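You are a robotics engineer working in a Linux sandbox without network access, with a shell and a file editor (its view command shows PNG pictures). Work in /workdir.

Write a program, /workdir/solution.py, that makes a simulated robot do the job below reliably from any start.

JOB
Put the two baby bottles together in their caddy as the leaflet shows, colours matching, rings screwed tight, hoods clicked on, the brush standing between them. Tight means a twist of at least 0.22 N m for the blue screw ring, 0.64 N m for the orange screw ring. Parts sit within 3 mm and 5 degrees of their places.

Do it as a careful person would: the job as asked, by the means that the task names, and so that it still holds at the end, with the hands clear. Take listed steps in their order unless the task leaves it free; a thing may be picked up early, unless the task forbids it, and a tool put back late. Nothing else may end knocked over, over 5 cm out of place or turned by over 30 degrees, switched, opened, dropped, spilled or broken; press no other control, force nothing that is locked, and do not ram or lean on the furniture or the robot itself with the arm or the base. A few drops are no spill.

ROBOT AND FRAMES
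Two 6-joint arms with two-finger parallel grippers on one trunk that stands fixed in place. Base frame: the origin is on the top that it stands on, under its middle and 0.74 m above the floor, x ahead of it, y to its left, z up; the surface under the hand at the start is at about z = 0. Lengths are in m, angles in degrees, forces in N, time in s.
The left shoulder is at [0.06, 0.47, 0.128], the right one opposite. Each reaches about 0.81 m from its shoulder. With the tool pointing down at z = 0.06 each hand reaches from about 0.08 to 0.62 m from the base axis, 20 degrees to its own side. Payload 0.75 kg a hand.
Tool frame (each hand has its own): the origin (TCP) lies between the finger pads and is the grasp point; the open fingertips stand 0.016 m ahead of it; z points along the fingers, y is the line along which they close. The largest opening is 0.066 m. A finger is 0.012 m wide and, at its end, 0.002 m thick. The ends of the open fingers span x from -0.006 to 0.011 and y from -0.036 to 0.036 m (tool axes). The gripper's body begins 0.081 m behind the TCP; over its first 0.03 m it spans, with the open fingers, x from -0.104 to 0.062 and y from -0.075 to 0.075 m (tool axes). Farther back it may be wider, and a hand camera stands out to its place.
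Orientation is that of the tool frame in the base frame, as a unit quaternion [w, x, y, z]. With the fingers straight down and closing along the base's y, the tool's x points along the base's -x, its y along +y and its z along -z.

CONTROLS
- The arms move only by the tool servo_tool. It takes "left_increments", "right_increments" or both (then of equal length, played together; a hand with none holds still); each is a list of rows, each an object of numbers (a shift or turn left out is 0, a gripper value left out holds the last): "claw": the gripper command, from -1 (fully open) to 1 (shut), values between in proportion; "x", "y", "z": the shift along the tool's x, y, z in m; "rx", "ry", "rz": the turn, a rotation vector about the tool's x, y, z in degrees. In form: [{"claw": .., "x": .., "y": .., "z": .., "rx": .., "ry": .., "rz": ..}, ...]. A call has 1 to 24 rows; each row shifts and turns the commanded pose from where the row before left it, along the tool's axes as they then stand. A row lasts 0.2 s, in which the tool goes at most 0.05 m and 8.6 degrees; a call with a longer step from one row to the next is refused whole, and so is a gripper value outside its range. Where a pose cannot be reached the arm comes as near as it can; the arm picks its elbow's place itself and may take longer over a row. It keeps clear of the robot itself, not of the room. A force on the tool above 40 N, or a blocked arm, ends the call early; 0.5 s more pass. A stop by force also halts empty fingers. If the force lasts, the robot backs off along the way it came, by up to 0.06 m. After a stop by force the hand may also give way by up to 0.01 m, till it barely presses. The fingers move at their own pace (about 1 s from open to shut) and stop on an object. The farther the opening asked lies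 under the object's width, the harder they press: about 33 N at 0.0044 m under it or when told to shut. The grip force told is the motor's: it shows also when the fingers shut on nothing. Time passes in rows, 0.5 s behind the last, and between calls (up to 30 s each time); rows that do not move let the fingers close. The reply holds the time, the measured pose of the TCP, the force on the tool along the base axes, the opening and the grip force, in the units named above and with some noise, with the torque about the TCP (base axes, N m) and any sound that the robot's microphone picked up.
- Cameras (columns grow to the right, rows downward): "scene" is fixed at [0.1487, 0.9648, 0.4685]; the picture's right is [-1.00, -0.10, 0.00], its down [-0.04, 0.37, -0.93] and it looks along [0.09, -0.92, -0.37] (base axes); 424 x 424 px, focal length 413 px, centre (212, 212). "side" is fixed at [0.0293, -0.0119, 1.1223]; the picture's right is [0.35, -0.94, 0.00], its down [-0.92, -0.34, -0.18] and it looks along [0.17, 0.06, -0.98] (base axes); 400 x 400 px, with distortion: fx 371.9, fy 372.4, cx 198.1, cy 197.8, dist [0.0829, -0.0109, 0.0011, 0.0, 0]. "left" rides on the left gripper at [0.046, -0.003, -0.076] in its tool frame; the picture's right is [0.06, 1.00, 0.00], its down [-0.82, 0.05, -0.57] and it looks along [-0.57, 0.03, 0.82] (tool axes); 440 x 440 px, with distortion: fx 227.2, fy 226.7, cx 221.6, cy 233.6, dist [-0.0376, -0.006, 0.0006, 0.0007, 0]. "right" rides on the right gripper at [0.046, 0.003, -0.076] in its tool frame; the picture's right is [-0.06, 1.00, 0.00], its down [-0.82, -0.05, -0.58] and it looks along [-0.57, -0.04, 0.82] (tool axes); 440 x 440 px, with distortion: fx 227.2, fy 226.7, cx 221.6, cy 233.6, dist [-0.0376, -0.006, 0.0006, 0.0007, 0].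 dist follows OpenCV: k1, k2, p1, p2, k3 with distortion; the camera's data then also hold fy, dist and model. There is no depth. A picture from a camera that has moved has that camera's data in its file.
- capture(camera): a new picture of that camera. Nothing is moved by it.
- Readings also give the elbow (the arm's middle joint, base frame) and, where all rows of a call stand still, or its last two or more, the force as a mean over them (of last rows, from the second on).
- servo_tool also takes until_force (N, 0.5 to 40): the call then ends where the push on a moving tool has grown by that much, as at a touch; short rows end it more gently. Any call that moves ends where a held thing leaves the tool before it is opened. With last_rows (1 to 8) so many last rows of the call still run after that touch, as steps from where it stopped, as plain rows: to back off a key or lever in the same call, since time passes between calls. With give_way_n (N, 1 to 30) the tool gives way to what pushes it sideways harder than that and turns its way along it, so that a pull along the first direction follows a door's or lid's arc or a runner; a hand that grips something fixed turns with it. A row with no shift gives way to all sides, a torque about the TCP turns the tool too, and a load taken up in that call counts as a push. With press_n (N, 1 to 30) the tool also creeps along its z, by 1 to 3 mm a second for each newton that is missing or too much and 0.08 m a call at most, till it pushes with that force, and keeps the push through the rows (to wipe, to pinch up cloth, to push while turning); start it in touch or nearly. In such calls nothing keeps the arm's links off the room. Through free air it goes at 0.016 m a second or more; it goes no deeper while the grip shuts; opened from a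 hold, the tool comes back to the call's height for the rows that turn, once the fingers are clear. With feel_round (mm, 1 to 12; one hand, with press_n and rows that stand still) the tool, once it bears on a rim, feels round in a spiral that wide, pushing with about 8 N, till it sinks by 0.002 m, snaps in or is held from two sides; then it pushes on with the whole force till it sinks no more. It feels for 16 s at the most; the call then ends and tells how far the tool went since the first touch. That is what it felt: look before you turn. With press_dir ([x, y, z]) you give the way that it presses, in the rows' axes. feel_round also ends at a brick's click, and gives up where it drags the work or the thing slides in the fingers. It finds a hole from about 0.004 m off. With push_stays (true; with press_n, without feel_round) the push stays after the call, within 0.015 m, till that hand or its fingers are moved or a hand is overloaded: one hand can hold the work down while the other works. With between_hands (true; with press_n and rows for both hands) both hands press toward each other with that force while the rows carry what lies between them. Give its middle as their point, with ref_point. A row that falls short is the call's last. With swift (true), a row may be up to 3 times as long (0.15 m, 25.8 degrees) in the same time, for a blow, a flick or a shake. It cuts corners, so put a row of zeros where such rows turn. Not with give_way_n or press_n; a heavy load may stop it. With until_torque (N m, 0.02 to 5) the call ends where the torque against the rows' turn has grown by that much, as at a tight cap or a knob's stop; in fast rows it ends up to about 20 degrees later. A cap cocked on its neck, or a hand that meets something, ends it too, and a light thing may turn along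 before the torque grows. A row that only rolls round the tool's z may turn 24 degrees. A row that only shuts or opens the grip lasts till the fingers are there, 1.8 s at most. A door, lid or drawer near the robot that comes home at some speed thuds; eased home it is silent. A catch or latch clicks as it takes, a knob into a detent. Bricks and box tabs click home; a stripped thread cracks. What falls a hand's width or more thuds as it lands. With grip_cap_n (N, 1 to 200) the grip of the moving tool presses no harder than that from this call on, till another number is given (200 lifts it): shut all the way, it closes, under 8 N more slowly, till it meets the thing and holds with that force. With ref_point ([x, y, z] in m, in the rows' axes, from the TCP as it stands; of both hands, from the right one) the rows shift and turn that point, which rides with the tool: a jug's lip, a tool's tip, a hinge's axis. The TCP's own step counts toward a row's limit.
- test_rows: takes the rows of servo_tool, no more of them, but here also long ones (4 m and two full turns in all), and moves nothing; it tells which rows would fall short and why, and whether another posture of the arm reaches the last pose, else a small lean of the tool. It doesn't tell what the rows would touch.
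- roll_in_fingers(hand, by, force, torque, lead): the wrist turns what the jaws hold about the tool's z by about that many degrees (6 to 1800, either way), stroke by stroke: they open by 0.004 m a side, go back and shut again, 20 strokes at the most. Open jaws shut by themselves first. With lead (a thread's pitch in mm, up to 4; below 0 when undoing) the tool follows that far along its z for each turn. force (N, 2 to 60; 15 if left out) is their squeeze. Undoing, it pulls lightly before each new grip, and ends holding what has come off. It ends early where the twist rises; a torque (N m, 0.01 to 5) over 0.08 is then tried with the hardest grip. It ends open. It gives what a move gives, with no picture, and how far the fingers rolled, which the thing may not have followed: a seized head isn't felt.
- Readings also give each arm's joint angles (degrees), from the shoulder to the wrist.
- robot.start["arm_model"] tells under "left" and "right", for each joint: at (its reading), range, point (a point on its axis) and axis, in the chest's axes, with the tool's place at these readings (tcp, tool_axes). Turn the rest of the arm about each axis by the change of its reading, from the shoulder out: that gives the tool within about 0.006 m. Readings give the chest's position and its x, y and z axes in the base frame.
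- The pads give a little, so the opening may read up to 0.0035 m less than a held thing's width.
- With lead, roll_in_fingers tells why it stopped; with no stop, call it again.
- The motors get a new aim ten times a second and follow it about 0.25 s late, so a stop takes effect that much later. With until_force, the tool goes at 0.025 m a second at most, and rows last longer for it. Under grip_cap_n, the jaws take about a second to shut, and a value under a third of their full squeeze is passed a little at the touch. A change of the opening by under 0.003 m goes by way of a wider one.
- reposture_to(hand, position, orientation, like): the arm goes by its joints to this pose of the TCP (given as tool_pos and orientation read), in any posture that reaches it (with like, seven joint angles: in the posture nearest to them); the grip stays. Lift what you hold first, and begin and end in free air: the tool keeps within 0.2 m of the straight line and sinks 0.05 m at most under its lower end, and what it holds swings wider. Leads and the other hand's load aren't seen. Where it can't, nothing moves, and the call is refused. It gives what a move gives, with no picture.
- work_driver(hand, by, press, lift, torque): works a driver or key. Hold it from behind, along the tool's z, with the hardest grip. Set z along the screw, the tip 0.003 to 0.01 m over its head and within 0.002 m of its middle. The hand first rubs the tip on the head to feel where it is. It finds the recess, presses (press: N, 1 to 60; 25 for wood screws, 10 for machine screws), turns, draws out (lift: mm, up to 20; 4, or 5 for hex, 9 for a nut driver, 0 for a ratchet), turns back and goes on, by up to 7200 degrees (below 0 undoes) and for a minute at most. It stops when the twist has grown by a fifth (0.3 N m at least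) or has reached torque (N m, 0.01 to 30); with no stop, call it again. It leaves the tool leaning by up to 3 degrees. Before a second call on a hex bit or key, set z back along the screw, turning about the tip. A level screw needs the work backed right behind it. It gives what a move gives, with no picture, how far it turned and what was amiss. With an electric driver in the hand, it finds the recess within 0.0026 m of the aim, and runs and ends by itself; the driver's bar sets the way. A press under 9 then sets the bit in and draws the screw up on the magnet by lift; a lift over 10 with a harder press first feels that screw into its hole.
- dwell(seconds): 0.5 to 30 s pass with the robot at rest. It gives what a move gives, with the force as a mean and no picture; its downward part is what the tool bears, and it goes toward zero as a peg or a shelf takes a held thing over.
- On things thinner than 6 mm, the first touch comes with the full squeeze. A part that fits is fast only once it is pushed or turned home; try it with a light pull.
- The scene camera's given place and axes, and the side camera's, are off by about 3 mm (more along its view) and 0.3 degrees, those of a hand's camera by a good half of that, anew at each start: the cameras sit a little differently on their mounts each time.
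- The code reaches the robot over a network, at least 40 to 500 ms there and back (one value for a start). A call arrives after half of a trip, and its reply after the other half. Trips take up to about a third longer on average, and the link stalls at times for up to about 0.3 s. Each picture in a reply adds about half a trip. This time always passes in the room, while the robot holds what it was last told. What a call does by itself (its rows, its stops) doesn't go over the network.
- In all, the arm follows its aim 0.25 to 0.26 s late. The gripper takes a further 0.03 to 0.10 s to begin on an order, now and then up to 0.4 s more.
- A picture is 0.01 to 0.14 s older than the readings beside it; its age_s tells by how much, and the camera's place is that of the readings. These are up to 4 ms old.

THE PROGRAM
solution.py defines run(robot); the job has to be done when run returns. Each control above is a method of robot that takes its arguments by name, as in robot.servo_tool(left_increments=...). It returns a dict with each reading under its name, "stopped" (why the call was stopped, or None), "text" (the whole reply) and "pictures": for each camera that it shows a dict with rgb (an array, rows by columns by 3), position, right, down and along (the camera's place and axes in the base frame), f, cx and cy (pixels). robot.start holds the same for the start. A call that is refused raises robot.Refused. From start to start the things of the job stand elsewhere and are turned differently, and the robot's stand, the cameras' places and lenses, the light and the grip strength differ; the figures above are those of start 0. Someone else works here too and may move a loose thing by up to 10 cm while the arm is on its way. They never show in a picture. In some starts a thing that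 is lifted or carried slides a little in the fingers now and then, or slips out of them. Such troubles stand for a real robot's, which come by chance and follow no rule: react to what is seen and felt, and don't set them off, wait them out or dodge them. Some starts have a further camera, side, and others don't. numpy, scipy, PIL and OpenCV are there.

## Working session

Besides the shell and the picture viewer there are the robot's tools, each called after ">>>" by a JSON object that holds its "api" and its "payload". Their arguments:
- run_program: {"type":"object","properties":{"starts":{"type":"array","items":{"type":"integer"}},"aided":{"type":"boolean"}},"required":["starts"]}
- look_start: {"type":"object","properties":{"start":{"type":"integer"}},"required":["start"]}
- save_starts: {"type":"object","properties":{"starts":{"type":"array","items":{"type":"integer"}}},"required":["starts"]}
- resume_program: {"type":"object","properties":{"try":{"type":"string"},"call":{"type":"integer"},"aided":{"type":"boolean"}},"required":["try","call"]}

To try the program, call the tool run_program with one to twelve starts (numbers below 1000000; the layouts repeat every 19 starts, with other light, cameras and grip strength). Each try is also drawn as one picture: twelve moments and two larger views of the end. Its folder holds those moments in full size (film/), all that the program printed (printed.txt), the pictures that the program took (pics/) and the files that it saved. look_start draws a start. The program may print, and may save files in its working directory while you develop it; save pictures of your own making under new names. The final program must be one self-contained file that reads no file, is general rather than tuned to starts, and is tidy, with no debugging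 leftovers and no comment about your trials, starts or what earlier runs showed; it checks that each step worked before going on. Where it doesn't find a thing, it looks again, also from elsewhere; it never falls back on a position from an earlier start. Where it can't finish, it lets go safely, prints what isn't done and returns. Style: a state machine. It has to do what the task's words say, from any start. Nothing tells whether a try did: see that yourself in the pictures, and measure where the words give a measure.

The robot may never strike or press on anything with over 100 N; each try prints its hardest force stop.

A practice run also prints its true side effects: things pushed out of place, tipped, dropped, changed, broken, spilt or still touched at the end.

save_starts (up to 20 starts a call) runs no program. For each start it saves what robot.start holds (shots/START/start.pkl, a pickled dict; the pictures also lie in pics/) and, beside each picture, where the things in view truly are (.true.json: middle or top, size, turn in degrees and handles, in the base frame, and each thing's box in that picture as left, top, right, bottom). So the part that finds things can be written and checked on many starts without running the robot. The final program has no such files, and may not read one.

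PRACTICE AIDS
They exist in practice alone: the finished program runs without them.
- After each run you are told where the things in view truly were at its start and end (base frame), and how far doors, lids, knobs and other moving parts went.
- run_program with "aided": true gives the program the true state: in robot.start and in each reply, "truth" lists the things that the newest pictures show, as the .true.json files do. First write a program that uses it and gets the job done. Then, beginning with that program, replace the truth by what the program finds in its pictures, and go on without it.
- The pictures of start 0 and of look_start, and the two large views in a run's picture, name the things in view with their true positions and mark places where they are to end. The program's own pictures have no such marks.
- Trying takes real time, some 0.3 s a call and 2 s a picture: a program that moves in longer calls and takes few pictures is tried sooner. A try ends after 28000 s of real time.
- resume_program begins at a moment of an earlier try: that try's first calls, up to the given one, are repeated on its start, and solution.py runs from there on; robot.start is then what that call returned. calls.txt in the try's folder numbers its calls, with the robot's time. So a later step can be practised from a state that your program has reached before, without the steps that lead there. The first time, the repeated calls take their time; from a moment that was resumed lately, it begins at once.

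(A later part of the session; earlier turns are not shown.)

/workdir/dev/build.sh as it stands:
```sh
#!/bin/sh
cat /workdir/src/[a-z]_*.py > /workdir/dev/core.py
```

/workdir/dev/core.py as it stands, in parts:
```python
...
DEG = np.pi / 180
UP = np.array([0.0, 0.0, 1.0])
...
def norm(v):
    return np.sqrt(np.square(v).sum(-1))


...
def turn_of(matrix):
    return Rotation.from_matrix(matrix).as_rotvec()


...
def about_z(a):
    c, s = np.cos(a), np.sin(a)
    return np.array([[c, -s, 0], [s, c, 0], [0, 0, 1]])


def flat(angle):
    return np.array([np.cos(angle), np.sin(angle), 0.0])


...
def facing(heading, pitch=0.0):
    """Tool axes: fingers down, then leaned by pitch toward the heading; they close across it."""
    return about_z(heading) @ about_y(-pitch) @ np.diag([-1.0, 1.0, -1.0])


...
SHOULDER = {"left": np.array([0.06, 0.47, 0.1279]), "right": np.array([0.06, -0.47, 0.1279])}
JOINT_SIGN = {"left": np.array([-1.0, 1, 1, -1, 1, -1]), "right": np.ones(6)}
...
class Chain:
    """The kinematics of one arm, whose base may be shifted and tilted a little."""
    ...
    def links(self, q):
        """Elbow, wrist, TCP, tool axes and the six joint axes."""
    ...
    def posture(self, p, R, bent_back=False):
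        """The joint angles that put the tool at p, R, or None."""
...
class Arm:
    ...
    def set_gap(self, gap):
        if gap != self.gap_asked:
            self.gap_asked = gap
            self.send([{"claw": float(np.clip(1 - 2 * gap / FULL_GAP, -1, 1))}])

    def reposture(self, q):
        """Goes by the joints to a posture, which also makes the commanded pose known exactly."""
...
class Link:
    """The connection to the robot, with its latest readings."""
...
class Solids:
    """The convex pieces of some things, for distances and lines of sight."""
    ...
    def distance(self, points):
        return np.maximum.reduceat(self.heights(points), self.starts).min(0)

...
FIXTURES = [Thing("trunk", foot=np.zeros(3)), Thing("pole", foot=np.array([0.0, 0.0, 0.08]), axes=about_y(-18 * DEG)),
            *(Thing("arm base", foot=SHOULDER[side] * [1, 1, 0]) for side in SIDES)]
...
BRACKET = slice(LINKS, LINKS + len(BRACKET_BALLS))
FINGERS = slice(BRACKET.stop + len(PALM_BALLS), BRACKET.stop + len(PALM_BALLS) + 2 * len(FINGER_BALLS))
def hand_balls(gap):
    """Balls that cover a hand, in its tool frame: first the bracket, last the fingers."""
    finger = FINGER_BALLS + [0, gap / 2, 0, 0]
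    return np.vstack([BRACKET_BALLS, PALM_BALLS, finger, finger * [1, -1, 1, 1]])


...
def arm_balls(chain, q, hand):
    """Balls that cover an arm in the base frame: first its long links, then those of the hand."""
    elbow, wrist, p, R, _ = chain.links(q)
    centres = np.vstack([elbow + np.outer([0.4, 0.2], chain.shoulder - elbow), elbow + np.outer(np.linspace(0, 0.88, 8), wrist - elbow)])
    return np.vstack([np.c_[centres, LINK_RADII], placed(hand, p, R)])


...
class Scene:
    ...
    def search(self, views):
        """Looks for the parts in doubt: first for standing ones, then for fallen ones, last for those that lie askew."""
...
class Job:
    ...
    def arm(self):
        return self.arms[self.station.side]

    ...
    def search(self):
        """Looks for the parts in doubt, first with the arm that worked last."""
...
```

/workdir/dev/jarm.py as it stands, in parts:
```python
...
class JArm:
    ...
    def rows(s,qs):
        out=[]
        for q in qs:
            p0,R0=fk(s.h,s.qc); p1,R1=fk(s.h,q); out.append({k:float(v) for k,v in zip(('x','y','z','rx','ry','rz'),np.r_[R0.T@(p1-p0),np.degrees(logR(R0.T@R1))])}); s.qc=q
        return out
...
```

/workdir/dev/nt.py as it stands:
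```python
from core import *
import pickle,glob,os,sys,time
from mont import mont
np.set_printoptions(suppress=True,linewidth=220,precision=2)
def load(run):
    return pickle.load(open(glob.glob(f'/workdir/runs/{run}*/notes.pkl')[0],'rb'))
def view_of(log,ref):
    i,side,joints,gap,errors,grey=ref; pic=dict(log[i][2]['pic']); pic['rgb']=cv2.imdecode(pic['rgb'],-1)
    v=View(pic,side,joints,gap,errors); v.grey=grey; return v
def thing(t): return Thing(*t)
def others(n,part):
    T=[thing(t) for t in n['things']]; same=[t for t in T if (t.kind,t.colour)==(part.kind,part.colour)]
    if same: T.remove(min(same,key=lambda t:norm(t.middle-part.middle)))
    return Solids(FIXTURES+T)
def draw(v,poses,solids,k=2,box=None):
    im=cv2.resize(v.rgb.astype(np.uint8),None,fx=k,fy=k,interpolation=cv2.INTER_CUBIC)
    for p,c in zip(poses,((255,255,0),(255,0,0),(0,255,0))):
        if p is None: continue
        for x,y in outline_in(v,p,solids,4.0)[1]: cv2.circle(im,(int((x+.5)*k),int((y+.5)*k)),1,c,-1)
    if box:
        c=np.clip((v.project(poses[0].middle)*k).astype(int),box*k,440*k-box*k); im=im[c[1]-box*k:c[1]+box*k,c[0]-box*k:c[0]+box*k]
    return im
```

>>> {"api": "run_program", "payload": {"starts": [19,20,21,22,23,24,27,28], "aided": true}}

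```text
start 19: the program ran to its end; ended at 1323 s after 674 calls; force stops 0; side effects: none; picture: runs/031_start19/film.png
truly, at the start (base frame, m): bottle caddy middle [0.302, 0.015, 0.015], turned -94.0 degrees; blue feeding bottle middle [0.402, 0.244, 0.059], turned -108.0 degrees; green vent tube middle [0.456, 0.126, 0.038], turned 84.0 degrees; bottle teat middle [0.234, 0.235, 0.022], turned -96.0 degrees; orange feeding bottle middle [0.428, -0.167, 0.059], turned 155.0 degrees; green vent tube middle [0.476, -0.089, 0.038], turned -93.0 degrees; bottle teat middle [0.092, -0.043, 0.022], turned -161.0 degrees; teat brush middle [0.423, 0.042, 0.082], turned -76.0 degrees; blue screw ring middle [0.127, 0.245, 0.014], turned 82.0 degrees; blue bottle hood middle [0.341, 0.386, 0.025], turned -40.0 degrees; orange screw ring middle [0.179, -0.265, 0.014], turned -74.0 degrees; orange bottle hood middle [0.465, -0.278, 0.025], turned 5.0 degrees; drip stand middle [0.423, 0.042, 0.035], turned -76.0 degrees; leaflet middle [0.632, 0.113, 0.133], turned -92.0 degrees
truly, at the end (base frame, m): bottle caddy middle [0.302, 0.015, 0.015], turned -94.0 degrees; blue feeding bottle middle [0.307, 0.082, 0.067], turned -38.0 degrees; green vent tube middle [0.307, 0.082, 0.102], turned 130.0 degrees; bottle teat middle [0.307, 0.083, 0.157], turned -157.0 degrees; orange feeding bottle middle [0.297, -0.052, 0.067], turned 160.0 degrees; green vent tube middle [0.297, -0.052, 0.102], turned 152.0 degrees; bottle teat middle [0.297, -0.052, 0.157], turned -122.0 degrees; teat brush middle [0.302, 0.015, 0.084], turned -164.0 degrees; blue screw ring middle [0.307, 0.082, 0.128], turned 179.0 degrees; blue bottle hood middle [0.307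, 0.082, 0.16], turned -163.0 degrees; orange screw ring middle [0.297, -0.052, 0.129], turned 67.0 degrees; orange bottle hood middle [0.297, -0.052, 0.16], turned 157.0 degrees; mug middle [0.64, -0.5, 0.048], turned -82.0 degrees
carry: chaos
carry: chaos
check_seat: the orange bottle does not sit in its place
carry: chaos
check_seat: the green tube does not sit in its place
carry: chaos
carry: chaos
carry: chaos
carry: chaos
carry: the right arm finds no free way
The job is done.

start 20: the program ran to its end; ended at 1648 s after 841 calls; force stops 0; side effects: none; picture: runs/031_start20/film.png
truly, at the start (base frame, m): bottle caddy middle [0.259, -0.048, 0.015], turned -89.0 degrees; blue feeding bottle middle [0.377, 0.107, 0.059], turned 6.0 degrees; green vent tube middle [0.395, 0.0, 0.049], turned 68.0 degrees; bottle teat middle [0.027, 0.202, 0.022], turned -101.0 degrees; orange feeding bottle middle [0.402, -0.255, 0.059], turned -104.0 degrees; green vent tube middle [0.471, 0.056, 0.038], turned -174.0 degrees; bottle teat middle [0.156, -0.161, 0.022], turned -45.0 degrees; teat brush middle [0.39, -0.087, 0.082], turned -110.0 degrees; blue screw ring middle [0.248, 0.157, 0.014], turned 22.0 degrees; blue bottle hood middle [0.35, 0.219, 0.025], turned 95.0 degrees; orange screw ring middle [0.254, -0.34, 0.014], turned 129.0 degrees; orange bottle hood middle [0.409, -0.34, 0.025], turned 72.0 degrees; drip stand middle [0.39, -0.087, 0.035], turned -110.0 degrees; leaflet middle [0.623, -0.01, 0.133], turned -93.0 degrees
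truly, at the end (base frame, m): bottle caddy middle [0.259, -0.047, 0.015], turned -88.0 degrees; blue feeding bottle middle [0.257, 0.022, 0.067], turned -107.0 degrees; green vent tube middle [0.262, -0.115, 0.102], turned -133.0 degrees; bottle teat middle [0.257, 0.021, 0.157], turned -152.0 degrees; orange feeding bottle middle [0.262, -0.115, 0.067], turned -167.0 degrees; green vent tube middle [0.257, 0.021, 0.102], turned 37.0 degrees; bottle teat middle [0.262, -0.115, 0.157], turned -137.0 degrees; teat brush middle [0.259, -0.047, 0.084], turned 85.0 degrees; blue screw ring middle [0.257, 0.022, 0.129], turned 53.0 degrees; blue bottle hood middle [0.257, 0.022, 0.16], turned 113.0 degrees; orange screw ring middle [0.262, -0.115, 0.129], turned -106.0 degrees; orange bottle hood middle [0.262, -0.115, 0.16], turned 178.0 degrees
carry: chaos
check_seat: the blue bottle does not sit in its place
carry: chaos
carry: chaos
carry: chaos
carry: chaos
check_seat: the orange ring does not sit in its place
carry: right arm: stopped in row 9 (right hand): the held thing left the tool
carry: chaos
check_seat: the blue hood does not sit in its place
grasp: the blue hood is not between the fingers
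carry: chaos
check_seat: the purple brush does not sit in its place
check_seat: the purple brush does not sit in its place
carry: left arm: stopped in row 6 (left hand): the held thing left the tool
carry: the left arm finds no free way
carry: the left arm finds no free way
The job is done.

start 21: the program ran to its end; ended at 1677 s after 746 calls; force stops 0; side effects: none; picture: runs/031_start21/film.png
truly, at the start (base frame, m): bottle caddy middle [0.279, -0.109, 0.015], turned -90.0 degrees; blue feeding bottle middle [0.376, 0.016, 0.059], turned -101.0 degrees; green vent tube middle [0.462, -0.018, 0.038], turned 160.0 degrees; bottle teat middle [0.242, 0.217, 0.022], turned -170.0 degrees; orange feeding bottle middle [0.404, -0.318, 0.059], turned -119.0 degrees; green vent tube middle [0.461, 0.082, 0.038], turned 166.0 degrees; bottle teat middle [0.166, -0.098, 0.022], turned 20.0 degrees; teat brush middle [0.381, -0.114, 0.082], turned -94.0 degrees; blue screw ring middle [0.158, 0.038, 0.014], turned 20.0 degrees; blue bottle hood middle [0.402, 0.161, 0.025], turned 97.0 degrees; orange screw ring middle [0.266, -0.305, 0.014], turned 116.0 degrees; orange bottle hood middle [0.366, -0.431, 0.025], turned 95.0 degrees; drip stand middle [0.381, -0.114, 0.035], turned -94.0 degrees; leaflet middle [0.619, -0.12, 0.133], turned -94.0 degrees
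truly, at the end (base frame, m): bottle caddy middle [0.28, -0.109, 0.015], turned -90.0 degrees; blue feeding bottle middle [0.28, -0.042, 0.067], turned 159.0 degrees; green vent tube middle [0.28, -0.042, 0.102], turned 135.0 degrees; bottle teat middle [0.28, -0.042, 0.157], turned 51.0 degrees; orange feeding bottle middle [0.28, -0.177, 0.067], turned -18.0 degrees; green vent tube middle [0.28, -0.177, 0.102], turned 63.0 degrees; bottle teat middle [0.28, -0.177, 0.157], turned -42.0 degrees; teat brush middle [0.276, -0.093, 0.038], turned -104.0 degrees; blue screw ring middle [0.28, -0.042, 0.128], turned 138.0 degrees; blue bottle hood middle [0.28, -0.042, 0.16], turned 97.0 degrees; orange screw ring middle [0.28, -0.177, 0.129], turned 97.0 degrees; orange bottle hood middle [0.28, -0.177, 0.16], turned -33.0 degrees
carry: chaos
approach: the green tube is not where it was
approach: the green tube is not where it was
carry: chaos
carry: chaos
carry: chaos
carry: chaos
choose: no arm can bring the purple brush to its place
choose: no arm can bring the purple brush to its place
choose: no arm can bring the purple brush to its place
choose: no arm can bring the purple brush to its place
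choose: no arm can bring the purple brush to its place
choose: no arm can bring the purple brush to its place
choose: no arm can bring the purple brush to its place
Not done: brush

start 22: the program ran to its end; ended at 865 s after 468 calls; force stops 0; side effects: none; picture: runs/031_start22/film.png
truly, at the start (base frame, m): bottle caddy middle [0.286, -0.03, 0.015], turned -93.0 degrees; blue feeding bottle middle [0.439, 0.164, 0.059], turned -121.0 degrees; green vent tube middle [0.18, -0.098, 0.038], turned -32.0 degrees; bottle teat middle [0.165, 0.27, 0.022], turned -8.0 degrees; orange feeding bottle middle [0.263, -0.201, 0.059], turned -102.0 degrees; green vent tube middle [0.459, 0.262, 0.038], turned -149.0 degrees; bottle teat middle [0.059, -0.156, 0.022], turned -17.0 degrees; teat brush middle [0.435, -0.053, 0.082], turned -95.0 degrees; blue screw ring middle [0.268, 0.217, 0.014], turned -39.0 degrees; blue bottle hood middle [0.373, 0.303, 0.025], turned 74.0 degrees; orange screw ring middle [0.192, -0.297, 0.014], turned -83.0 degrees; orange bottle hood middle [0.412, -0.293, 0.025], turned -61.0 degrees; drip stand middle [0.435, -0.053, 0.035], turned -95.0 degrees; leaflet middle [0.607, -0.03, 0.133], turned -90.0 degrees
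truly, at the end (base frame, m): bottle caddy middle [0.287, -0.03, 0.015], turned -93.0 degrees; blue feeding bottle middle [0.29, 0.038, 0.067], turned -144.0 degrees; green vent tube middle [0.283, -0.097, 0.102], turned 46.0 degrees; bottle teat middle [0.291, 0.038, 0.157], turned 83.0 degrees; orange feeding bottle middle [0.283, -0.098, 0.067], turned -85.0 degrees; green vent tube middle [0.29, 0.038, 0.102], turned -119.0 degrees; bottle teat middle [0.283, -0.098, 0.157], turned -101.0 degrees; teat brush middle [0.435, -0.053, 0.082], turned -95.0 degrees; blue screw ring middle [0.18, 0.384, 0.028], turned 145.0 degrees; blue bottle hood middle [0.373, 0.303, 0.025], turned 74.0 degrees; orange screw ring middle [0.192, -0.297, 0.014], turned -83.0 degrees; orange bottle hood middle [0.412, -0.293, 0.025], turned -61.0 degrees
carry: chaos
check_seat: the blue bottle does not sit in its place
carry: chaos
check_seat: the orange bottle does not sit in its place
carry: chaos
carry: chaos
carry: chaos
carry: chaos
carry: chaos
grasp: left arm: out of reach
approach: left arm: out of reach
grasp: the left hand touched something beside the blue ring
approach: left arm: out of reach
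Not done: blue ring, orange ring, blue hood, orange hood, brush

start 23: the program ran to its end; ended at 784 s after 415 calls; force stops 0; side effects: none; picture: runs/031_start23/film.png
truly, at the start (base frame, m): bottle caddy middle [0.285, 0.024, 0.015], turned -93.0 degrees; blue feeding bottle middle [0.299, 0.198, 0.059], turned -102.0 degrees; green vent tube middle [0.463, -0.106, 0.038], turned -1.0 degrees; bottle teat middle [0.037, 0.219, 0.022], turned -26.0 degrees; orange feeding bottle middle [0.386, -0.073, 0.059], turned -89.0 degrees; green vent tube middle [0.197, 0.199, 0.038], turned 178.0 degrees; bottle teat middle [0.355, -0.256, 0.022], turned -4.0 degrees; teat brush middle [0.44, 0.107, 0.082], turned -93.0 degrees; blue screw ring middle [0.268, 0.338, 0.014], turned -58.0 degrees; blue bottle hood middle [0.414, 0.251, 0.025], turned 97.0 degrees; orange screw ring middle [0.2, -0.188, 0.014], turned 125.0 degrees; orange bottle hood middle [0.308, -0.134, 0.025], turned 87.0 degrees; drip stand middle [0.44, 0.107, 0.035], turned -93.0 degrees; leaflet middle [0.614, 0.054, 0.133], turned -86.0 degrees
truly, at the end (base frame, m): bottle caddy middle [0.285, 0.024, 0.015], turned -93.0 degrees; blue feeding bottle middle [0.289, 0.092, 0.067], turned 25.0 degrees; green vent tube middle [0.282, -0.043, 0.102], turned 90.0 degrees; bottle teat middle [0.29, 0.092, 0.157], turned 124.0 degrees; orange feeding bottle middle [0.282, -0.043, 0.067], turned -76.0 degrees; green vent tube middle [0.29, 0.092, 0.102], turned -44.0 degrees; bottle teat middle [0.345, -0.11, 0.014], turned -153.0 degrees; teat brush middle [0.44, 0.107, 0.082], turned -93.0 degrees; blue screw ring middle [0.268, 0.338, 0.014], turned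 -58.0 degrees; blue bottle hood middle [0.414, 0.251, 0.025], turned 97.0 degrees; orange screw ring middle [0.2, -0.188, 0.014], turned 125.0 degrees; orange bottle hood middle [0.31, -0.14, 0.025], turned 89.0 degrees; mug middle [0.64, -0.5, 0.048], turned -82.0 degrees
carry: chaos
check_seat: the blue bottle does not sit in its place
carry: chaos
check_seat: the green tube does not sit in its place
carry: chaos
check_seat: the cream teat does not sit in its place
grasp: the right hand touched something beside the cream teat
grasp: the right hand touched something beside the cream teat
grasp: the fingers did not close on the cream teat
choose: no arm can bring the cream teat to its place
choose: no arm can bring the cream teat to its place
choose: no arm can bring the cream teat to its place
choose: no arm can bring the cream teat to its place
Not done: orange teat, blue ring, orange ring, blue hood, orange hood, brush

start 24: the program ran to its end; ended at 1468 s after 742 calls; force stops 0; side effects: none; picture: runs/031_start24/film.png
truly, at the start (base frame, m): bottle caddy middle [0.217, -0.097, 0.015], turned -93.0 degrees; blue feeding bottle middle [0.338, 0.093, 0.059], turned -110.0 degrees; green vent tube middle [0.255, 0.065, 0.038], turned 74.0 degrees; bottle teat middle [0.247, 0.197, 0.022], turned -96.0 degrees; orange feeding bottle middle [0.4, -0.301, 0.059], turned -61.0 degrees; green vent tube middle [0.328, 0.005, 0.038], turned -89.0 degrees; bottle teat middle [0.032, -0.229, 0.022], turned -122.0 degrees; teat brush middle [0.382, -0.162, 0.082], turned -77.0 degrees; blue screw ring middle [0.152, 0.206, 0.014], turned 95.0 degrees; blue bottle hood middle [0.385, 0.202, 0.025], turned 163.0 degrees; orange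 screw ring middle [0.181, -0.335, 0.014], turned 61.0 degrees; orange bottle hood middle [0.299, -0.333, 0.025], turned -41.0 degrees; drip stand middle [0.382, -0.162, 0.035], turned -77.0 degrees; leaflet middle [0.544, -0.026, 0.133], turned -90.0 degrees
truly, at the end (base frame, m): bottle caddy middle [0.217, -0.097, 0.015], turned -94.0 degrees; blue feeding bottle middle [0.221, -0.029, 0.067], turned 130.0 degrees; green vent tube middle [0.221, -0.028, 0.102], turned -23.0 degrees; bottle teat middle [0.221, -0.029, 0.157], turned -72.0 degrees; orange feeding bottle middle [0.213, -0.166, 0.067], turned 76.0 degrees; green vent tube middle [0.213, -0.165, 0.102], turned 47.0 degrees; bottle teat middle [0.213, -0.166, 0.157], turned -16.0 degrees; teat brush middle [0.217, -0.097, 0.084], turned 44.0 degrees; blue screw ring middle [0.221, -0.029, 0.129], turned 164.0 degrees; blue bottle hood middle [0.221, -0.029, 0.16], turned 163.0 degrees; orange screw ring middle [0.213, -0.166, 0.129], turned 35.0 degrees; orange bottle hood middle [0.213, -0.166, 0.16], turned 9.0 degrees; drip stand middle [0.382, -0.162, 0.035], turned -77.0 degrees; mug middle [0.59, -0.65, 0.048], turned -82.0 degrees
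carry: chaos
carry: chaos
carry: chaos
put_down: the purple brush does not go down to its place
put_down: the purple brush does not go down to its place
The job is done.

start 27: the program ran to its end; ended at 1640 s after 741 calls; force stops 0; side effects: none; picture: runs/031_start27/film.png
truly, at the start (base frame, m): bottle caddy middle [0.271, -0.022, 0.015], turned -89.0 degrees; blue feeding bottle middle [0.379, 0.062, 0.059], turned -118.0 degrees; green vent tube middle [0.41, -0.03, 0.05], turned 34.0 degrees; bottle teat middle [0.126, 0.213, 0.022], turned -92.0 degrees; orange feeding bottle middle [0.443, -0.237, 0.059], turned -118.0 degrees; green vent tube middle [0.459, 0.181, 0.038], turned 5.0 degrees; bottle teat middle [0.42, -0.343, 0.022], turned 27.0 degrees; teat brush middle [0.424, -0.1, 0.082], turned -106.0 degrees; blue screw ring middle [0.282, 0.153, 0.014], turned 79.0 degrees; blue bottle hood middle [0.238, 0.243, 0.025], turned 101.0 degrees; orange screw ring middle [0.222, -0.225, 0.014], turned -43.0 degrees; orange bottle hood middle [0.297, -0.327, 0.025], turned 75.0 degrees; drip stand middle [0.424, -0.1, 0.035], turned -106.0 degrees; leaflet middle [0.617, -0.001, 0.133], turned -92.0 degrees
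truly, at the end (base frame, m): bottle caddy middle [0.272, -0.022, 0.015], turned -89.0 degrees; blue feeding bottle middle [0.271, 0.045, 0.067], turned 160.0 degrees; green vent tube middle [0.273, -0.09, 0.102], turned -88.0 degrees; bottle teat middle [0.27, 0.045, 0.157], turned -96.0 degrees; orange feeding bottle middle [0.272, -0.089, 0.067], turned 115.0 degrees; green vent tube middle [0.27, 0.045, 0.102], turned 129.0 degrees; bottle teat middle [0.272, -0.09, 0.157], turned -158.0 degrees; teat brush middle [0.272, -0.021, 0.084], turned 20.0 degrees; blue screw ring middle [0.271, 0.045, 0.128], turned -109.0 degrees; blue bottle hood middle [0.271, 0.045, 0.16], turned -177.0 degrees; orange screw ring middle [0.272, -0.089, 0.129], turned -53.0 degrees; orange bottle hood middle [0.272, -0.089, 0.16], turned 33.0 degrees
carry: chaos
check_seat: the blue bottle does not sit in its place
carry: chaos
check_seat: the orange bottle does not sit in its place
grasp: the fingers did not close on the green tube
carry: chaos
grasp: the left hand touched something beside the cream teat
carry: chaos
carry: chaos
carry: chaos
The job is done.

start 28: the program ran to its end; ended at 3012 s after 906 calls; force stops 0; side effects: none; picture: runs/031_start28/film.png
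truly, at the start (base frame, m): bottle caddy middle [0.24, -0.01, 0.015], turned -80.0 degrees; blue feeding bottle middle [0.406, 0.189, 0.059], turned 21.0 degrees; green vent tube middle [0.413, 0.072, 0.038], turned 176.0 degrees; bottle teat middle [0.219, 0.158, 0.022], turned -133.0 degrees; orange feeding bottle middle [0.358, -0.195, 0.059], turned -50.0 degrees; green vent tube middle [0.119, -0.273, 0.038], turned 164.0 degrees; bottle teat middle [0.017, -0.139, 0.022], turned -78.0 degrees; teat brush middle [0.355, 0.0, 0.082], turned -90.0 degrees; blue screw ring middle [0.125, 0.191, 0.014], turned -43.0 degrees; blue bottle hood middle [0.302, 0.315, 0.025], turned 59.0 degrees; orange screw ring middle [0.203, -0.304, 0.014], turned -31.0 degrees; orange bottle hood middle [0.3, -0.311, 0.025], turned 113.0 degrees; drip stand middle [0.355, 0.0, 0.035], turned -90.0 degrees; leaflet middle [0.581, 0.052, 0.133], turned -90.0 degrees
truly, at the end (base frame, m): bottle caddy middle [0.24, -0.01, 0.015], turned -80.0 degrees; blue feeding bottle middle [-0.476, -0.216, -0.712], turned 88.0 degrees; green vent tube middle [0.413, 0.072, 0.038], turned 176.0 degrees; bottle teat middle [0.219, 0.158, 0.022], turned -133.0 degrees; orange feeding bottle middle [0.358, -0.195, 0.059], turned -50.0 degrees; green vent tube middle [0.119, -0.273, 0.038], turned 164.0 degrees; bottle teat middle [0.017, -0.139, 0.022], turned -78.0 degrees; teat brush middle [0.355, 0.0, 0.082], turned -90.0 degrees; blue screw ring middle [0.125, 0.192, 0.014], turned -44.0 degrees; blue bottle hood middle [0.302, 0.315, 0.025], turned 59.0 degrees; orange screw ring middle [0.203, -0.304, 0.014], turned -31.0 degrees; orange bottle hood middle [0.3, -0.311, 0.025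], turned 113.0 degrees
carry: chaos
check_seat: the blue bottle does not sit in its place
search: not found: blue bottle
search: not found: blue bottle
search: not found: blue bottle
search: not found: blue bottle
search: not found: blue bottle
search: not found: blue bottle
search: not found: blue bottle
search: not found: blue bottle
search: not found: blue bottle
search: not found: blue bottle
search: not found: blue bottle
search: not found: blue bottle
search: not found: blue bottle
search: not found: blue bottle
search: not found: blue bottle
search: not found: blue bottle
search: not found: blue bottle
search: not found: blue bottle
search: not found: blue bottle
search: not found: blue bottle
search: not found: blue bottle
search: not found: blue bottle
search: not found: blue bottle
search: not found: blue bottle
search: not found: blue bottle
Traceback (most recent call last):
  File "solution.py", line 2140, in run
    try: _J.run()
         ~~~~~~^^
  File "solution.py", line 1727, in run
    state = state()
  File "solution.py", line 2112, in g
    if time.time() - s.t0 > _CAP or s.troubles > _TROUBLES: raise RuntimeError('development cap')
                                                            ^^^^^^^^^^^^^^^^^^^^^^^^^^^^^^^^^^^^^
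RuntimeError: development cap
```

```bash
cd /workdir; sed -n 1,32p runs/031_start28/out.txt | cut -c1-170; python3 dev/hist.py 031_start28; echo; grep -n -A75 "CHAOS drop blue ring" runs/031_start22/out.txt | cut -c1-200 | grep -v "caddy [0-9]" | head -70
```

```text
survey  [call 0 pic 0 t=0 real 0] None
  gauge [0.7, 1.4, 0.0]
choose  [call 38 pic 16 t=77 real 150] 
  plan blue bottle left tilt 0 cost 0.3 seat [405.5, 192.2, 59.4]
approach  [call 38 pic 16 t=77 real 151] ('bottle', 'blue')
    confirm pic 17 sup 0.84 shift [0.3, 0.3, 0.3] err [-0.8, 2.1, 0.7] tilt 0.2/0
grasp  [call 42 pic 17 t=99 real 180] ('bottle', 'blue')
    confirm pic 18 sup 0.71 shift [0.1, -0.1, 0.0] err [-0.7, 2.0, 0.7] tilt 0.1/0
    gap 0.0412 foot in tool [3.5, 0.0, 118.8]
carry  [call 47 pic 18 t=108 real 194] ('bottle', 'blue')
   CHAOS drop blue bottle row 6 [230.9, 55.4, 204.1]
  TROUBLE chaos
recover  [call 50 pic 18 t=115 real 208] ('bottle', 'blue')
check_seat  [call 50 pic 18 t=115 real 208] ('bottle', 'blue')
    51 heard: thud, thud
    caddy 396/458 [0.2, 0.1] 0.01
    in_seat pic 20 sup 0.00
  TROUBLE the blue bottle does not sit in its place
recover  [call 57 pic 20 t=131 real 237] ('bottle', 'blue')
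choose  [call 57 pic 20 t=131 real 237] 
search  [call 57 pic 20 t=131 real 237] ('bottle', 'blue')
    caddy 1543/1761 [-0.4, -0.1] 0.01
    caddy 3357/3731 [0.2, -0.2] -0.00
  TROUBLE not found: blue bottle
recover  [call 90 pic 36 t=225 real 417] ('bottle', 'blue')
choose  [call 90 pic 36 t=225 real 417] 
search  [call 90 pic 36 t=225 real 417] ('bottle', 'blue')
    caddy 1404/1483 [0.0, 0.1] -0.00
    caddy 3041/3253 [0.0, -0.0] -0.00
  TROUBLE not found: blue bottle
recover  [call 124 pic 52 t=350 real 631] ('bottle', 'blue')
choose  [call 124 pic 52 t=350 real 631] 
== 031_start28
  call 54 pic 19 blue feeding bottle [0.406, 0.189, 0.059] 0 -> [-0.476, -0.216, -0.712] 90

223:   CHAOS drop blue ring row 7 [274.4, 92.2, 238.8]
224-  TROUBLE chaos
225-recover  [call 414 pic 120 t=768 real 1306] ('ring', 'blue')
226-choose  [call 414 pic 120 t=768 real 1306] 
227-search  [call 414 pic 120 t=768 real 1306] ('ring', 'blue')
229-choose  [call 432 pic 128 t=800 real 1348] 
230-  plan blue ring left tilt -60 cost 1.7 seat [192.1, 378.7, 28.6]
231-approach  [call 432 pic 128 t=800 real 1349] ('ring', 'blue')
232-    confirm pic 129 sup 0.66 shift [0.8, -1.9, 0.2] err [0.0, -0.2, 0.8] tilt 89.7/90
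233-grasp  [call 435 pic 129 t=810 real 1358] ('ring', 'blue')
234-    437 left hand out of reach, approached as far as the arm can: row 3 (row 3: the arm would meet the robot's body; short by 0.008 m and 0.0 degrees)
235-  TROUBLE left arm: out of reach
236-recover  [call 437 pic 129 t=812 real 1361] ('ring', 'blue')
237-choose  [call 440 pic 129 t=816 real 1365] 
238-  plan blue ring left tilt 60 cost 1.6 seat [192.9, 376.8, 28.8]
239-approach  [call 440 pic 129 t=816 real 1365] ('ring', 'blue')
240-    confirm pic 130 sup 0.78 shift [12.0, -7.3, -0.1] err [-0.9, -0.6, 0.7] tilt 89.8/90
241-choose  [call 445 pic 130 t=825 real 1379] 
242-  plan blue ring left tilt 60 cost 1.4 seat [204.9, 369.4, 28.7]
243-approach  [call 445 pic 130 t=825 real 1380] ('ring', 'blue')
244-    confirm pic 131 sup 0.69 shift [-12.9, 8.7, 0.7] err [-0.8, -0.8, 1.4] tilt 89.8/90
245-choose  [call 447 pic 131 t=827 real 1386] 
246-  plan blue ring left tilt 60 cost 1.5 seat [192.0, 378.2, 29.4]
247-approach  [call 447 pic 131 t=827 real 1387] ('ring', 'blue')
248-    449 left hand out of reach, approached as far as the arm can: row 2 (row 2: the arm would meet the robot's body; short by 0.007 m and 0.0 degrees)
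249-  TROUBLE left arm: out of reach
250-recover  [call 449 pic 131 t=831 real 1393] ('ring', 'blue')
251-choose  [call 449 pic 131 t=831 real 1393] 
252-  plan blue ring left tilt 90 cost 1.9 seat [192.0, 378.2, 29.4]
253-approach  [call 449 pic 131 t=831 real 1394] ('ring', 'blue')
254-    confirm pic 132 sup 0.56 shift [1.1, 0.3, 0.3] err [0.3, -0.5, 1.7] tilt 89.4/90
255-grasp  [call 453 pic 132 t=836 real 1404] ('ring', 'blue')
256-   STOP 455 stopped in row 5 (left hand): the force on the tool changed by as much as was asked; the commanded pose now li
257-  TROUBLE the left hand touched something beside the blue ring
258-recover  [call 455 pic 132 t=840 real 1411] ('ring', 'blue')
259-choose  [call 458 pic 132 t=843 real 1418] 
260-  plan blue ring left tilt -30 cost 1.9 seat [193.1, 378.5, 29.7]
261-approach  [call 458 pic 132 t=843 real 1419] ('ring', 'blue')
262-    462 left hand out of reach, approached as far as the arm can: row 2 (row 2: the arm would meet the robot's body; short by 0.009 m and 0.0 degrees)
263-  TROUBLE left arm: out of reach
264-recover  [call 462 pic 132 t=854 real 1435] ('ring', 'blue')
265-choose  [call 462 pic 132 t=854 real 1435] 
266-  plan blue ring left tilt -75 cost 2.0 seat [193.1, 378.5, 29.7]
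267-approach  [call 462 pic 132 t=854 real 1436] ('ring', 'blue')
268-    confirm pic 133 sup 0.61 shift [-11.0, 6.1, 0.1] err [0.3, -1.4, 1.8] tilt 90.0/90
269-choose  [call 467 pic 133 t=861 real 1449] 
270-finish  [call 467 pic 133 t=861 real 1449] ('ring', 'blue')
271-END calls 468 pics 133 real 1454 cpu 119 moves/pics [1100.  215.]
```

```bash
cd /workdir/dev; export OMP_NUM_THREADS=1 OPENBLAS_NUM_THREADS=1; cat > t40.py <<'E'
from nt import *
log,notes=load('031_start22')
for i,(n,k,r) in enumerate(log):
  if "robot's body" in r['text']:
    q=np.array(r['left_joint angles'])[[0,1,3,4,5,6]]*DEG*JOINT_SIGN['left']
    ch=Chain('left'); b=arm_balls(ch,q,hand_balls(r['left_finger_gap']))
    g=Solids(FIXTURES).distance(b[:,:3])-b[:,3]
    el,wr,p,R,_=ch.links(q)
    print(i,q/DEG,p*1000,R[:,2],'gap',g.min(),g.argmin(),b[g.argmin()]*1000, 'palm',g[BRACKET.stop:FINGERS.start].min(),'fing',g[FINGERS].min())
    print('   ',[l for l in r['text'].splitlines() if 'reach' in l])
pics=[r['pic'] for n,k,r in log if n=='capture']
im=np.hstack([cv2.imdecode(pics[i]['rgb'],-1) for i in (124,128,131)])
cv2.imwrite('/workdir/v/a.png',im[...,::-1])
E
python3 t40.py
```

```text
436 [ -54.4    1.8  135.3   13.7   82.4 -111.2] [185.55 375.21  55.79] [-0.17  0.64 -0.75] gap 0.03715426236391067 37 [153.64 394.94  61.65   2.5 ] palm 0.06285896074771881 fing 0.03715426236391067
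    ["left hand out of reach, approached as far as the arm can: row 3 (row 3: the arm would meet the robot's body; short by 0.008 m and 0.0 degrees)"]
448 [-55.4  -1.5 133.8  13.   88.2  69.2] [180.57 374.33  79.31] [-0.17  0.65 -0.74] gap 0.04302879214286804 57 [147.48 380.75 111.57  10.  ] palm 0.06346049082279205 fing 0.04302879214286804
    ["left hand out of reach, approached as far as the arm can: row 2 (row 2: the arm would meet the robot's body; short by 0.007 m and 0.0 degrees)"]
461 [ -71.4    9.5  135.9   26.3   95.5 -126.5] [182.09 383.49  81.55] [ 0.17  0.89 -0.43] gap 0.03483109712600708 43 [141.47 386.75 105.24  10.  ] palm 0.061086288809776304 fing 0.03483109712600708
    ["left hand out of reach, approached as far as the arm can: row 2 (row 2: the arm would meet the robot's body; short by 0.009 m and 0.0 degrees)"]
```

View /workdir/v/a.png

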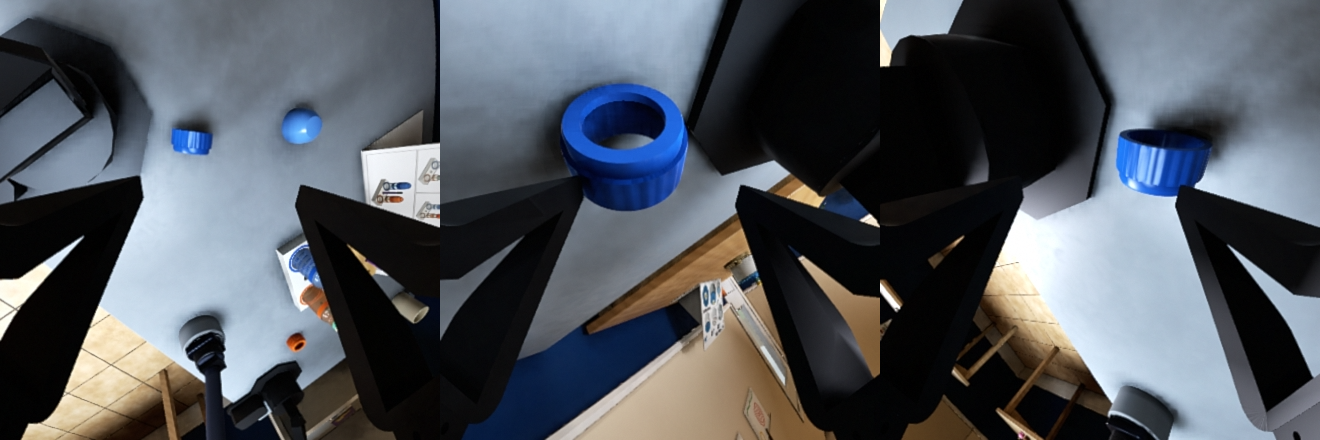

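```bash
cd /workdir/dev; cat > probe_guard.py <<'E'

def run(robot):
    link = Link(robot); arm = link.arms['left']; out = []
    arm.set_gap(0)
    base = SHOULDER['left'] * [1, 1, 0]
    def pose(a, r, z, pitch): return base + r * flat(a) + z * UP, facing(a + np.pi, pitch) @ about_z(np.pi)
    p, R = pose(-20 * DEG, 0.3, 0.3, 0)
    arm.reposture(arm.nominal.posture(p, R))
    for pitch in (30 * DEG, 0):
      for z in (0.02, 0.05, 0.08, 0.11, 0.15, 0.19):
        for a in np.arange(-120, 31, 15) * DEG:
            p0, R0 = arm.nominal.pose(arm.aim); rows = []
            poses = [pose(a, 0.3, 0.3, 0), pose(a, 0.25, z, pitch)] + [pose(a, r, z, pitch) for r in np.arange(0.2, 0.085, -0.006)]
            for p, R in poses:
                rows.append(dict(zip(("x", "y", "z", "rx", "ry", "rz"), map(float, np.r_[R0.T @ (p - p0), turn_of(R0.T @ R) / DEG])))); p0, R0 = p, R
            r = robot.test_rows(left_increments=rows)
            out.append((pitch, z, a, poses, r['text']))
    import pickle; pickle.dump(out, open('guard.pkl', 'wb')); print(out[30][-1][:700])
E
sh build.sh; cat core.py probe_guard.py > ../solution.py
```

```text
(no output)
```

>>> {"api": "run_program", "payload": {"starts": [0], "aided": true}}

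```text
start 0: the program ran to its end; ended at 22 s after 134 calls; force stops 0; side effects: none; picture: runs/032_start0/film.png
truly, at the start (base frame, m): bottle caddy middle [0.302, 0.014, 0.015], turned -94.0 degrees; blue feeding bottle middle [0.402, 0.244, 0.059], turned -108.0 degrees; green vent tube middle [0.456, 0.125, 0.038], turned 84.0 degrees; bottle teat middle [0.234, 0.235, 0.022], turned -96.0 degrees; orange feeding bottle middle [0.428, -0.167, 0.059], turned 155.0 degrees; green vent tube middle [0.476, -0.089, 0.038], turned -93.0 degrees; bottle teat middle [0.092, -0.043, 0.022], turned -161.0 degrees; teat brush middle [0.423, 0.041, 0.082], turned -76.0 degrees; blue screw ring middle [0.127, 0.245, 0.014], turned 82.0 degrees; blue bottle hood middle [0.341, 0.386, 0.025], turned -40.0 degrees; orange screw ring middle [0.179, -0.265, 0.014], turned -74.0 degrees; orange bottle hood middle [0.465, -0.278, 0.025], turned 5.0 degrees; drip stand middle [0.423, 0.041, 0.035], turned -76.0 degrees; leaflet middle [0.632, 0.112, 0.133], turned -92.0 degrees
truly, at the end (base frame, m): bottle caddy middle [0.302, 0.014, 0.015], turned -94.0 degrees; blue feeding bottle middle [0.402, 0.244, 0.059], turned -108.0 degrees; green vent tube middle [0.456, 0.125, 0.038], turned 84.0 degrees; bottle teat middle [0.234, 0.235, 0.022], turned -96.0 degrees; orange feeding bottle middle [0.428, -0.167, 0.059], turned 155.0 degrees; green vent tube middle [0.476, -0.089, 0.038], turned -93.0 degrees; bottle teat middle [0.092, -0.043, 0.022], turned -161.0 degrees; teat brush middle [0.423, 0.041, 0.082], turned -76.0 degrees; blue screw ring middle [0.127, 0.245, 0.014], turned 82.0 degrees; blue bottle hood middle [0.341, 0.386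, 0.025], turned -40.0 degrees; orange screw ring middle [0.179, -0.265, 0.014], turned -74.0 degrees; orange bottle hood middle [0.465, -0.278, 0.025], turned 5.0 degrees; drip stand middle [0.423, 0.041, 0.035], turned -76.0 degrees; leaflet middle [0.632, 0.112, 0.133], turned -92.0 degrees
left hand would fall short: row 17, 18, 19, 20, 21, 22 (row 17: the arm would meet the robot's body; short by 0.008 m and 0.0 degrees; no clear posture reaches the last pose from here)
```

```bash
cd /workdir/dev; cat > t42.py <<'E'
from nt import *
import re,collections
out=pickle.load(open(glob.glob('/workdir/runs/032_start0/guard.pkl')[0],'rb'))
T=collections.defaultdict(list)
for pitch,z,a,poses,text in out:
    m=re.search(r"\(row (\d+): (.*?); short by ([\d.]+)",text)
    if not m: T[pitch,z].append('  ok'); continue
    k=int(m[1])-1; r=norm((poses[k][0]-SHOULDER['left'])[:2])
    T[pitch,z].append('%3.0f%s'%(r*1000,' ' if 'body' in m[2] else '*'))
print('angles       ',' '.join('%4d'%a for a in range(-120,31,15)))
for k,v in T.items(): print('%2.0f z=%3.0f     '%(k[0]/DEG,k[1]*1000),' '.join(v))
E
python3 t42.py
```

```text
angles        -120 -105  -90  -75  -60  -45  -30  -15    0   15   30
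30 z= 20      116  116  110  104  116  122  122  116  110  116  122 
30 z= 50      128  122  116  110  122  128  128  122  116  128  128 
30 z= 80      128  122  122  110  122  128  128  122  116  128  128 
30 z=110        ok   ok   ok   ok   ok   ok   ok   ok   ok   ok   ok
30 z=150        ok   ok   ok   ok   ok   ok   ok   ok   ok   ok   ok
30 z=190        ok   ok   ok   ok   ok   ok   ok   ok   ok   ok   ok
 0 z= 20      134  134  134  128  134  140  140  140  134  140  140 
 0 z= 50      128  128  122  122  128  128  128  128  122  128  134 
 0 z= 80      122  122  116  110  116  122  122  122  116  122  128 
 0 z=110        ok   ok   ok   ok   ok   ok   ok   ok   ok   ok   ok
 0 z=150        ok   ok   ok   ok   ok   ok   ok   ok   ok   ok   ok
 0 z=190        ok   ok   ok   ok   ok   ok   ok   ok   ok   ok   ok
```

```bash
cd /workdir; tail -52 runs/031_start23/out.txt | cut -c1-170 | grep -v "caddy [0-9]\|^recover\|^choose"; cd dev; cat > t43.py <<'E'
from nt import *
log,notes=load(sys.argv[1])
pics=[r['pic'] for n,k,r in log if n=='capture']
ims=[cv2.imdecode(pics[int(i)-1]['rgb'],-1) for i in sys.argv[2:]]
while len(ims)%3: ims.append(ims[0]*0)
im=np.vstack([np.hstack(ims[i:i+3]) for i in range(0,len(ims),3)])
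cv2.imwrite('/workdir/v/a.png',im[...,::-1])
E
```

```text
approach  [call 298 pic 83 t=539 real 921] ('teat', 'orange')
    confirm pic 84 sup 0.79 shift [0.1, 0.6, 0.9] err [-0.9, 0.8, 1.1] tilt 112.3/110
grasp  [call 301 pic 84 t=558 real 948] ('teat', 'orange')
   STOP 303 stopped in row 2 (right hand): the force on the tool changed by as much as was asked; the commanded pose now l
  TROUBLE the right hand touched something beside the cream teat
  plan cream teat right tilt -120 cost 2.8 RELAY [349.5, -102.6, 15.1]
approach  [call 306 pic 84 t=564 real 966] ('teat', 'orange')
    confirm pic 85 sup 0.61 shift [0.1, -0.6, 0.1] err [0.2, 0.2, 1.2] tilt 112.2/110
grasp  [call 309 pic 85 t=577 real 984] ('teat', 'orange')
   STOP 314 stopped in row 2 (right hand): the force on the tool changed by as much as was asked; the commanded pose now l
  TROUBLE the right hand touched something beside the cream teat
  plan cream teat right tilt -150 cost 3.0 RELAY [349.6, -103.2, 15.2]
approach  [call 317 pic 85 t=587 real 1003] ('teat', 'orange')
    confirm pic 86 sup 0.78 shift [-1.4, -0.9, -1.3] err [-0.2, 0.3, -0.1] tilt 112.0/110
grasp  [call 321 pic 86 t=598 real 1017] ('teat', 'orange')
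    confirm pic 87 sup 0.72 shift [-2.5, -3.4, 0.0] err [0.3, -0.1, 0.9] tilt 111.7/110
  TROUBLE the fingers did not close on the cream teat
search  [call 331 pic 87 t=610 real 1040] ('teat', 'orange')
  TROUBLE no arm can bring the cream teat to its place
search  [call 349 pic 95 t=643 real 1103] ('teat', 'orange')
  TROUBLE no arm can bring the cream teat to its place
search  [call 366 pic 103 t=678 real 1164] ('teat', 'orange')
  TROUBLE no arm can bring the cream teat to its place
search  [call 382 pic 111 t=711 real 1221] ('teat', 'orange')
  TROUBLE no arm can bring the cream teat to its place
search  [call 398 pic 119 t=743 real 1282] ('teat', 'orange')
finish  [call 414 pic 127 t=776 real 1327] ('teat', 'orange')
END calls 415 pics 127 real 1332 cpu 139 moves/pics [968. 197.]
```

```bash
cd /workdir/dev; python3 t43.py 031_start23 84 85 86 87 89 92; cat > t44.py <<'E'
from nt import *
log,notes=load(sys.argv[1]); side=sys.argv[2]
for i in range(int(sys.argv[3]),int(sys.argv[4])):
    n,k,r=log[i]
    if n=='capture': print(i+1,'capture',[(t['name'][-8:],t['centre'],t['tilt']) for t in r.get('truth',[]) if sys.argv[5] in t['name']]); continue
    rows=k.get(side+'_increments',[])
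    print(i+1,n,len(rows),[round(x['claw'],2) for x in rows if 'claw' in x],k.get('until_force',''),np.array(r[side+'_tool_pos'])*1000,np.array(r[side+'_ft_force']),r[side+'_finger_gap'],(r['stopped'] or '')[:20])
E
python3 t44.py 031_start23 right 300 331 teat | cut -c1-200; sed -n '/CHAOS drop cream teat/,$p' ../runs/031_start23/out.txt | grep "plan\|CHAOS" | head
```

```text
301 capture [('tle teat', [0.29, 0.092, 0.157], 0), ('tle teat', [0.353, -0.103, 0.014], 110), ('at brush', [0.44, 0.107, 0.082], 0)]
302 servo_tool 4 []  [ 363.8 -104.4   58.1] [2.9 3.8 4. ] 0.0481 
303 servo_tool 5 [] 12 [ 365.6 -101.1   54.5] [ 0.7 -0.4  2.4] 0.0481 stopped in row 2 (ri
304 servo_tool 2 []  [ 365.  -101.9   55.1] [-0.9 -2.   1.1] 0.0478 
305 servo_tool 1 [-0.44]  [ 365.  -101.9   55.2] [-0.7 -1.6  0.7] 0.0478 
306 servo_tool 6 []  [ 364.  -103.1  124.8] [-3.6 -2.7 -1.2] 0.0478 
307 reposture_to 0 []  [ 365.  -102.7  123.7] [2.4 3.1 0.1] 0.0478 
308 servo_tool 24 []  [ 367.  -108.5  100.3] [5.2 4.4 0.3] 0.0478 
309 capture [('tle teat', [0.29, 0.092, 0.157], 0), ('tle teat', [0.352, -0.103, 0.014], 110), ('at brush', [0.44, 0.107, 0.082], 0)]
310 servo_tool 5 []  [ 367.6 -109.7   58.2] [-0.1  0.6  0.8] 0.0478 
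311 servo_tool 3 []  [ 366.7 -110.8   59.3] [-1.8 -2.6  0.3] 0.0478 
312 servo_tool 3 []  [ 368.3 -108.7   57.7] [3.4 2.2 1.6] 0.0478 
313 servo_tool 3 []  [ 368.  -108.8   57.4] [5.7 5.7 3.5] 0.0478 
314 servo_tool 5 [] 12 [ 367.6 -107.3   55.7] [-1.9 -2.4  1.5] 0.0478 stopped in row 2 (ri
315 servo_tool 2 []  [ 367.5 -107.4   55.9] [-1.2 -1.9 -0.3] 0.0478 
316 servo_tool 1 [-0.44]  [ 367.6 -107.4   55.9] [-2.3 -2.2 -0.1] 0.0478 
317 servo_tool 6 []  [ 367.  -108.1  129.3] [-5.1 -5.4  0.1] 0.0478 
318 reposture_to 0 []  [ 366.4 -108.   127.9] [3.9 4.  0.6] 0.0478 
319 servo_tool 7 []  [ 367.5 -114.3   97.7] [ 4.5  3.8 -0.1] 0.0478 
320 servo_tool 4 []  [ 366.8 -115.1   61.2] [0.9 1.3 1.5] 0.0478 
321 capture [('tle teat', [0.29, 0.092, 0.157], 0), ('tle teat', [0.351, -0.104, 0.014], 110), ('at brush', [0.44, 0.107, 0.082], 0)]
322 servo_tool 3 []  [ 367.2 -114.5   56.5] [1.2 2.4 2.5] 0.0478 
323 servo_tool 5 [] 12 [ 368.  -115.2   29. ] [-0.3 -0.2  1.7] 0.0478 
324 servo_tool 3 []  [ 367.9 -115.8   26.2] [3.1 2.6 1.8] 0.048 
325 capture [('tle teat', [0.29, 0.092, 0.157], 0), ('tle teat', [0.348, -0.107, 0.013], 110), ('at brush', [0.44, 0.107, 0.082], 0)]
326 servo_tool 4 []  [ 365.  -122.2   24. ] [ 3.   2.9 -1.6] 0.0478 
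327 servo_tool 3 []  [ 364.1 -120.5   25.1] [1.6 2.2 0. ] 0.0478 
328 servo_tool 1 [1.0]  [ 364.  -120.6   25.2] [ 2.8  1.9 -0.2] 0.0398 
329 servo_tool 2 []  [ 363.9 -120.7   25.3] [1.9 0.7 0.3] 0.0398 
330 servo_tool 1 [-0.44]  [ 364.2 -120.5   25.1] [ 3.7  2.  -0.8] 0.0481 
331 servo_tool 6 []  [ 363.9 -121.1   99.7] [ 0.1 -0.7 -2.1] 0.0481 
   CHAOS drop cream teat row 7 [278.2, -41.2, 228.6]
  plan cream teat right tilt 120 cost 3.0 RELAY [349.5, -103.1, 14.2]
  plan cream teat right tilt -120 cost 2.8 RELAY [349.5, -102.6, 15.1]
  plan cream teat right tilt -150 cost 3.0 RELAY [349.6, -103.2, 15.2]
```

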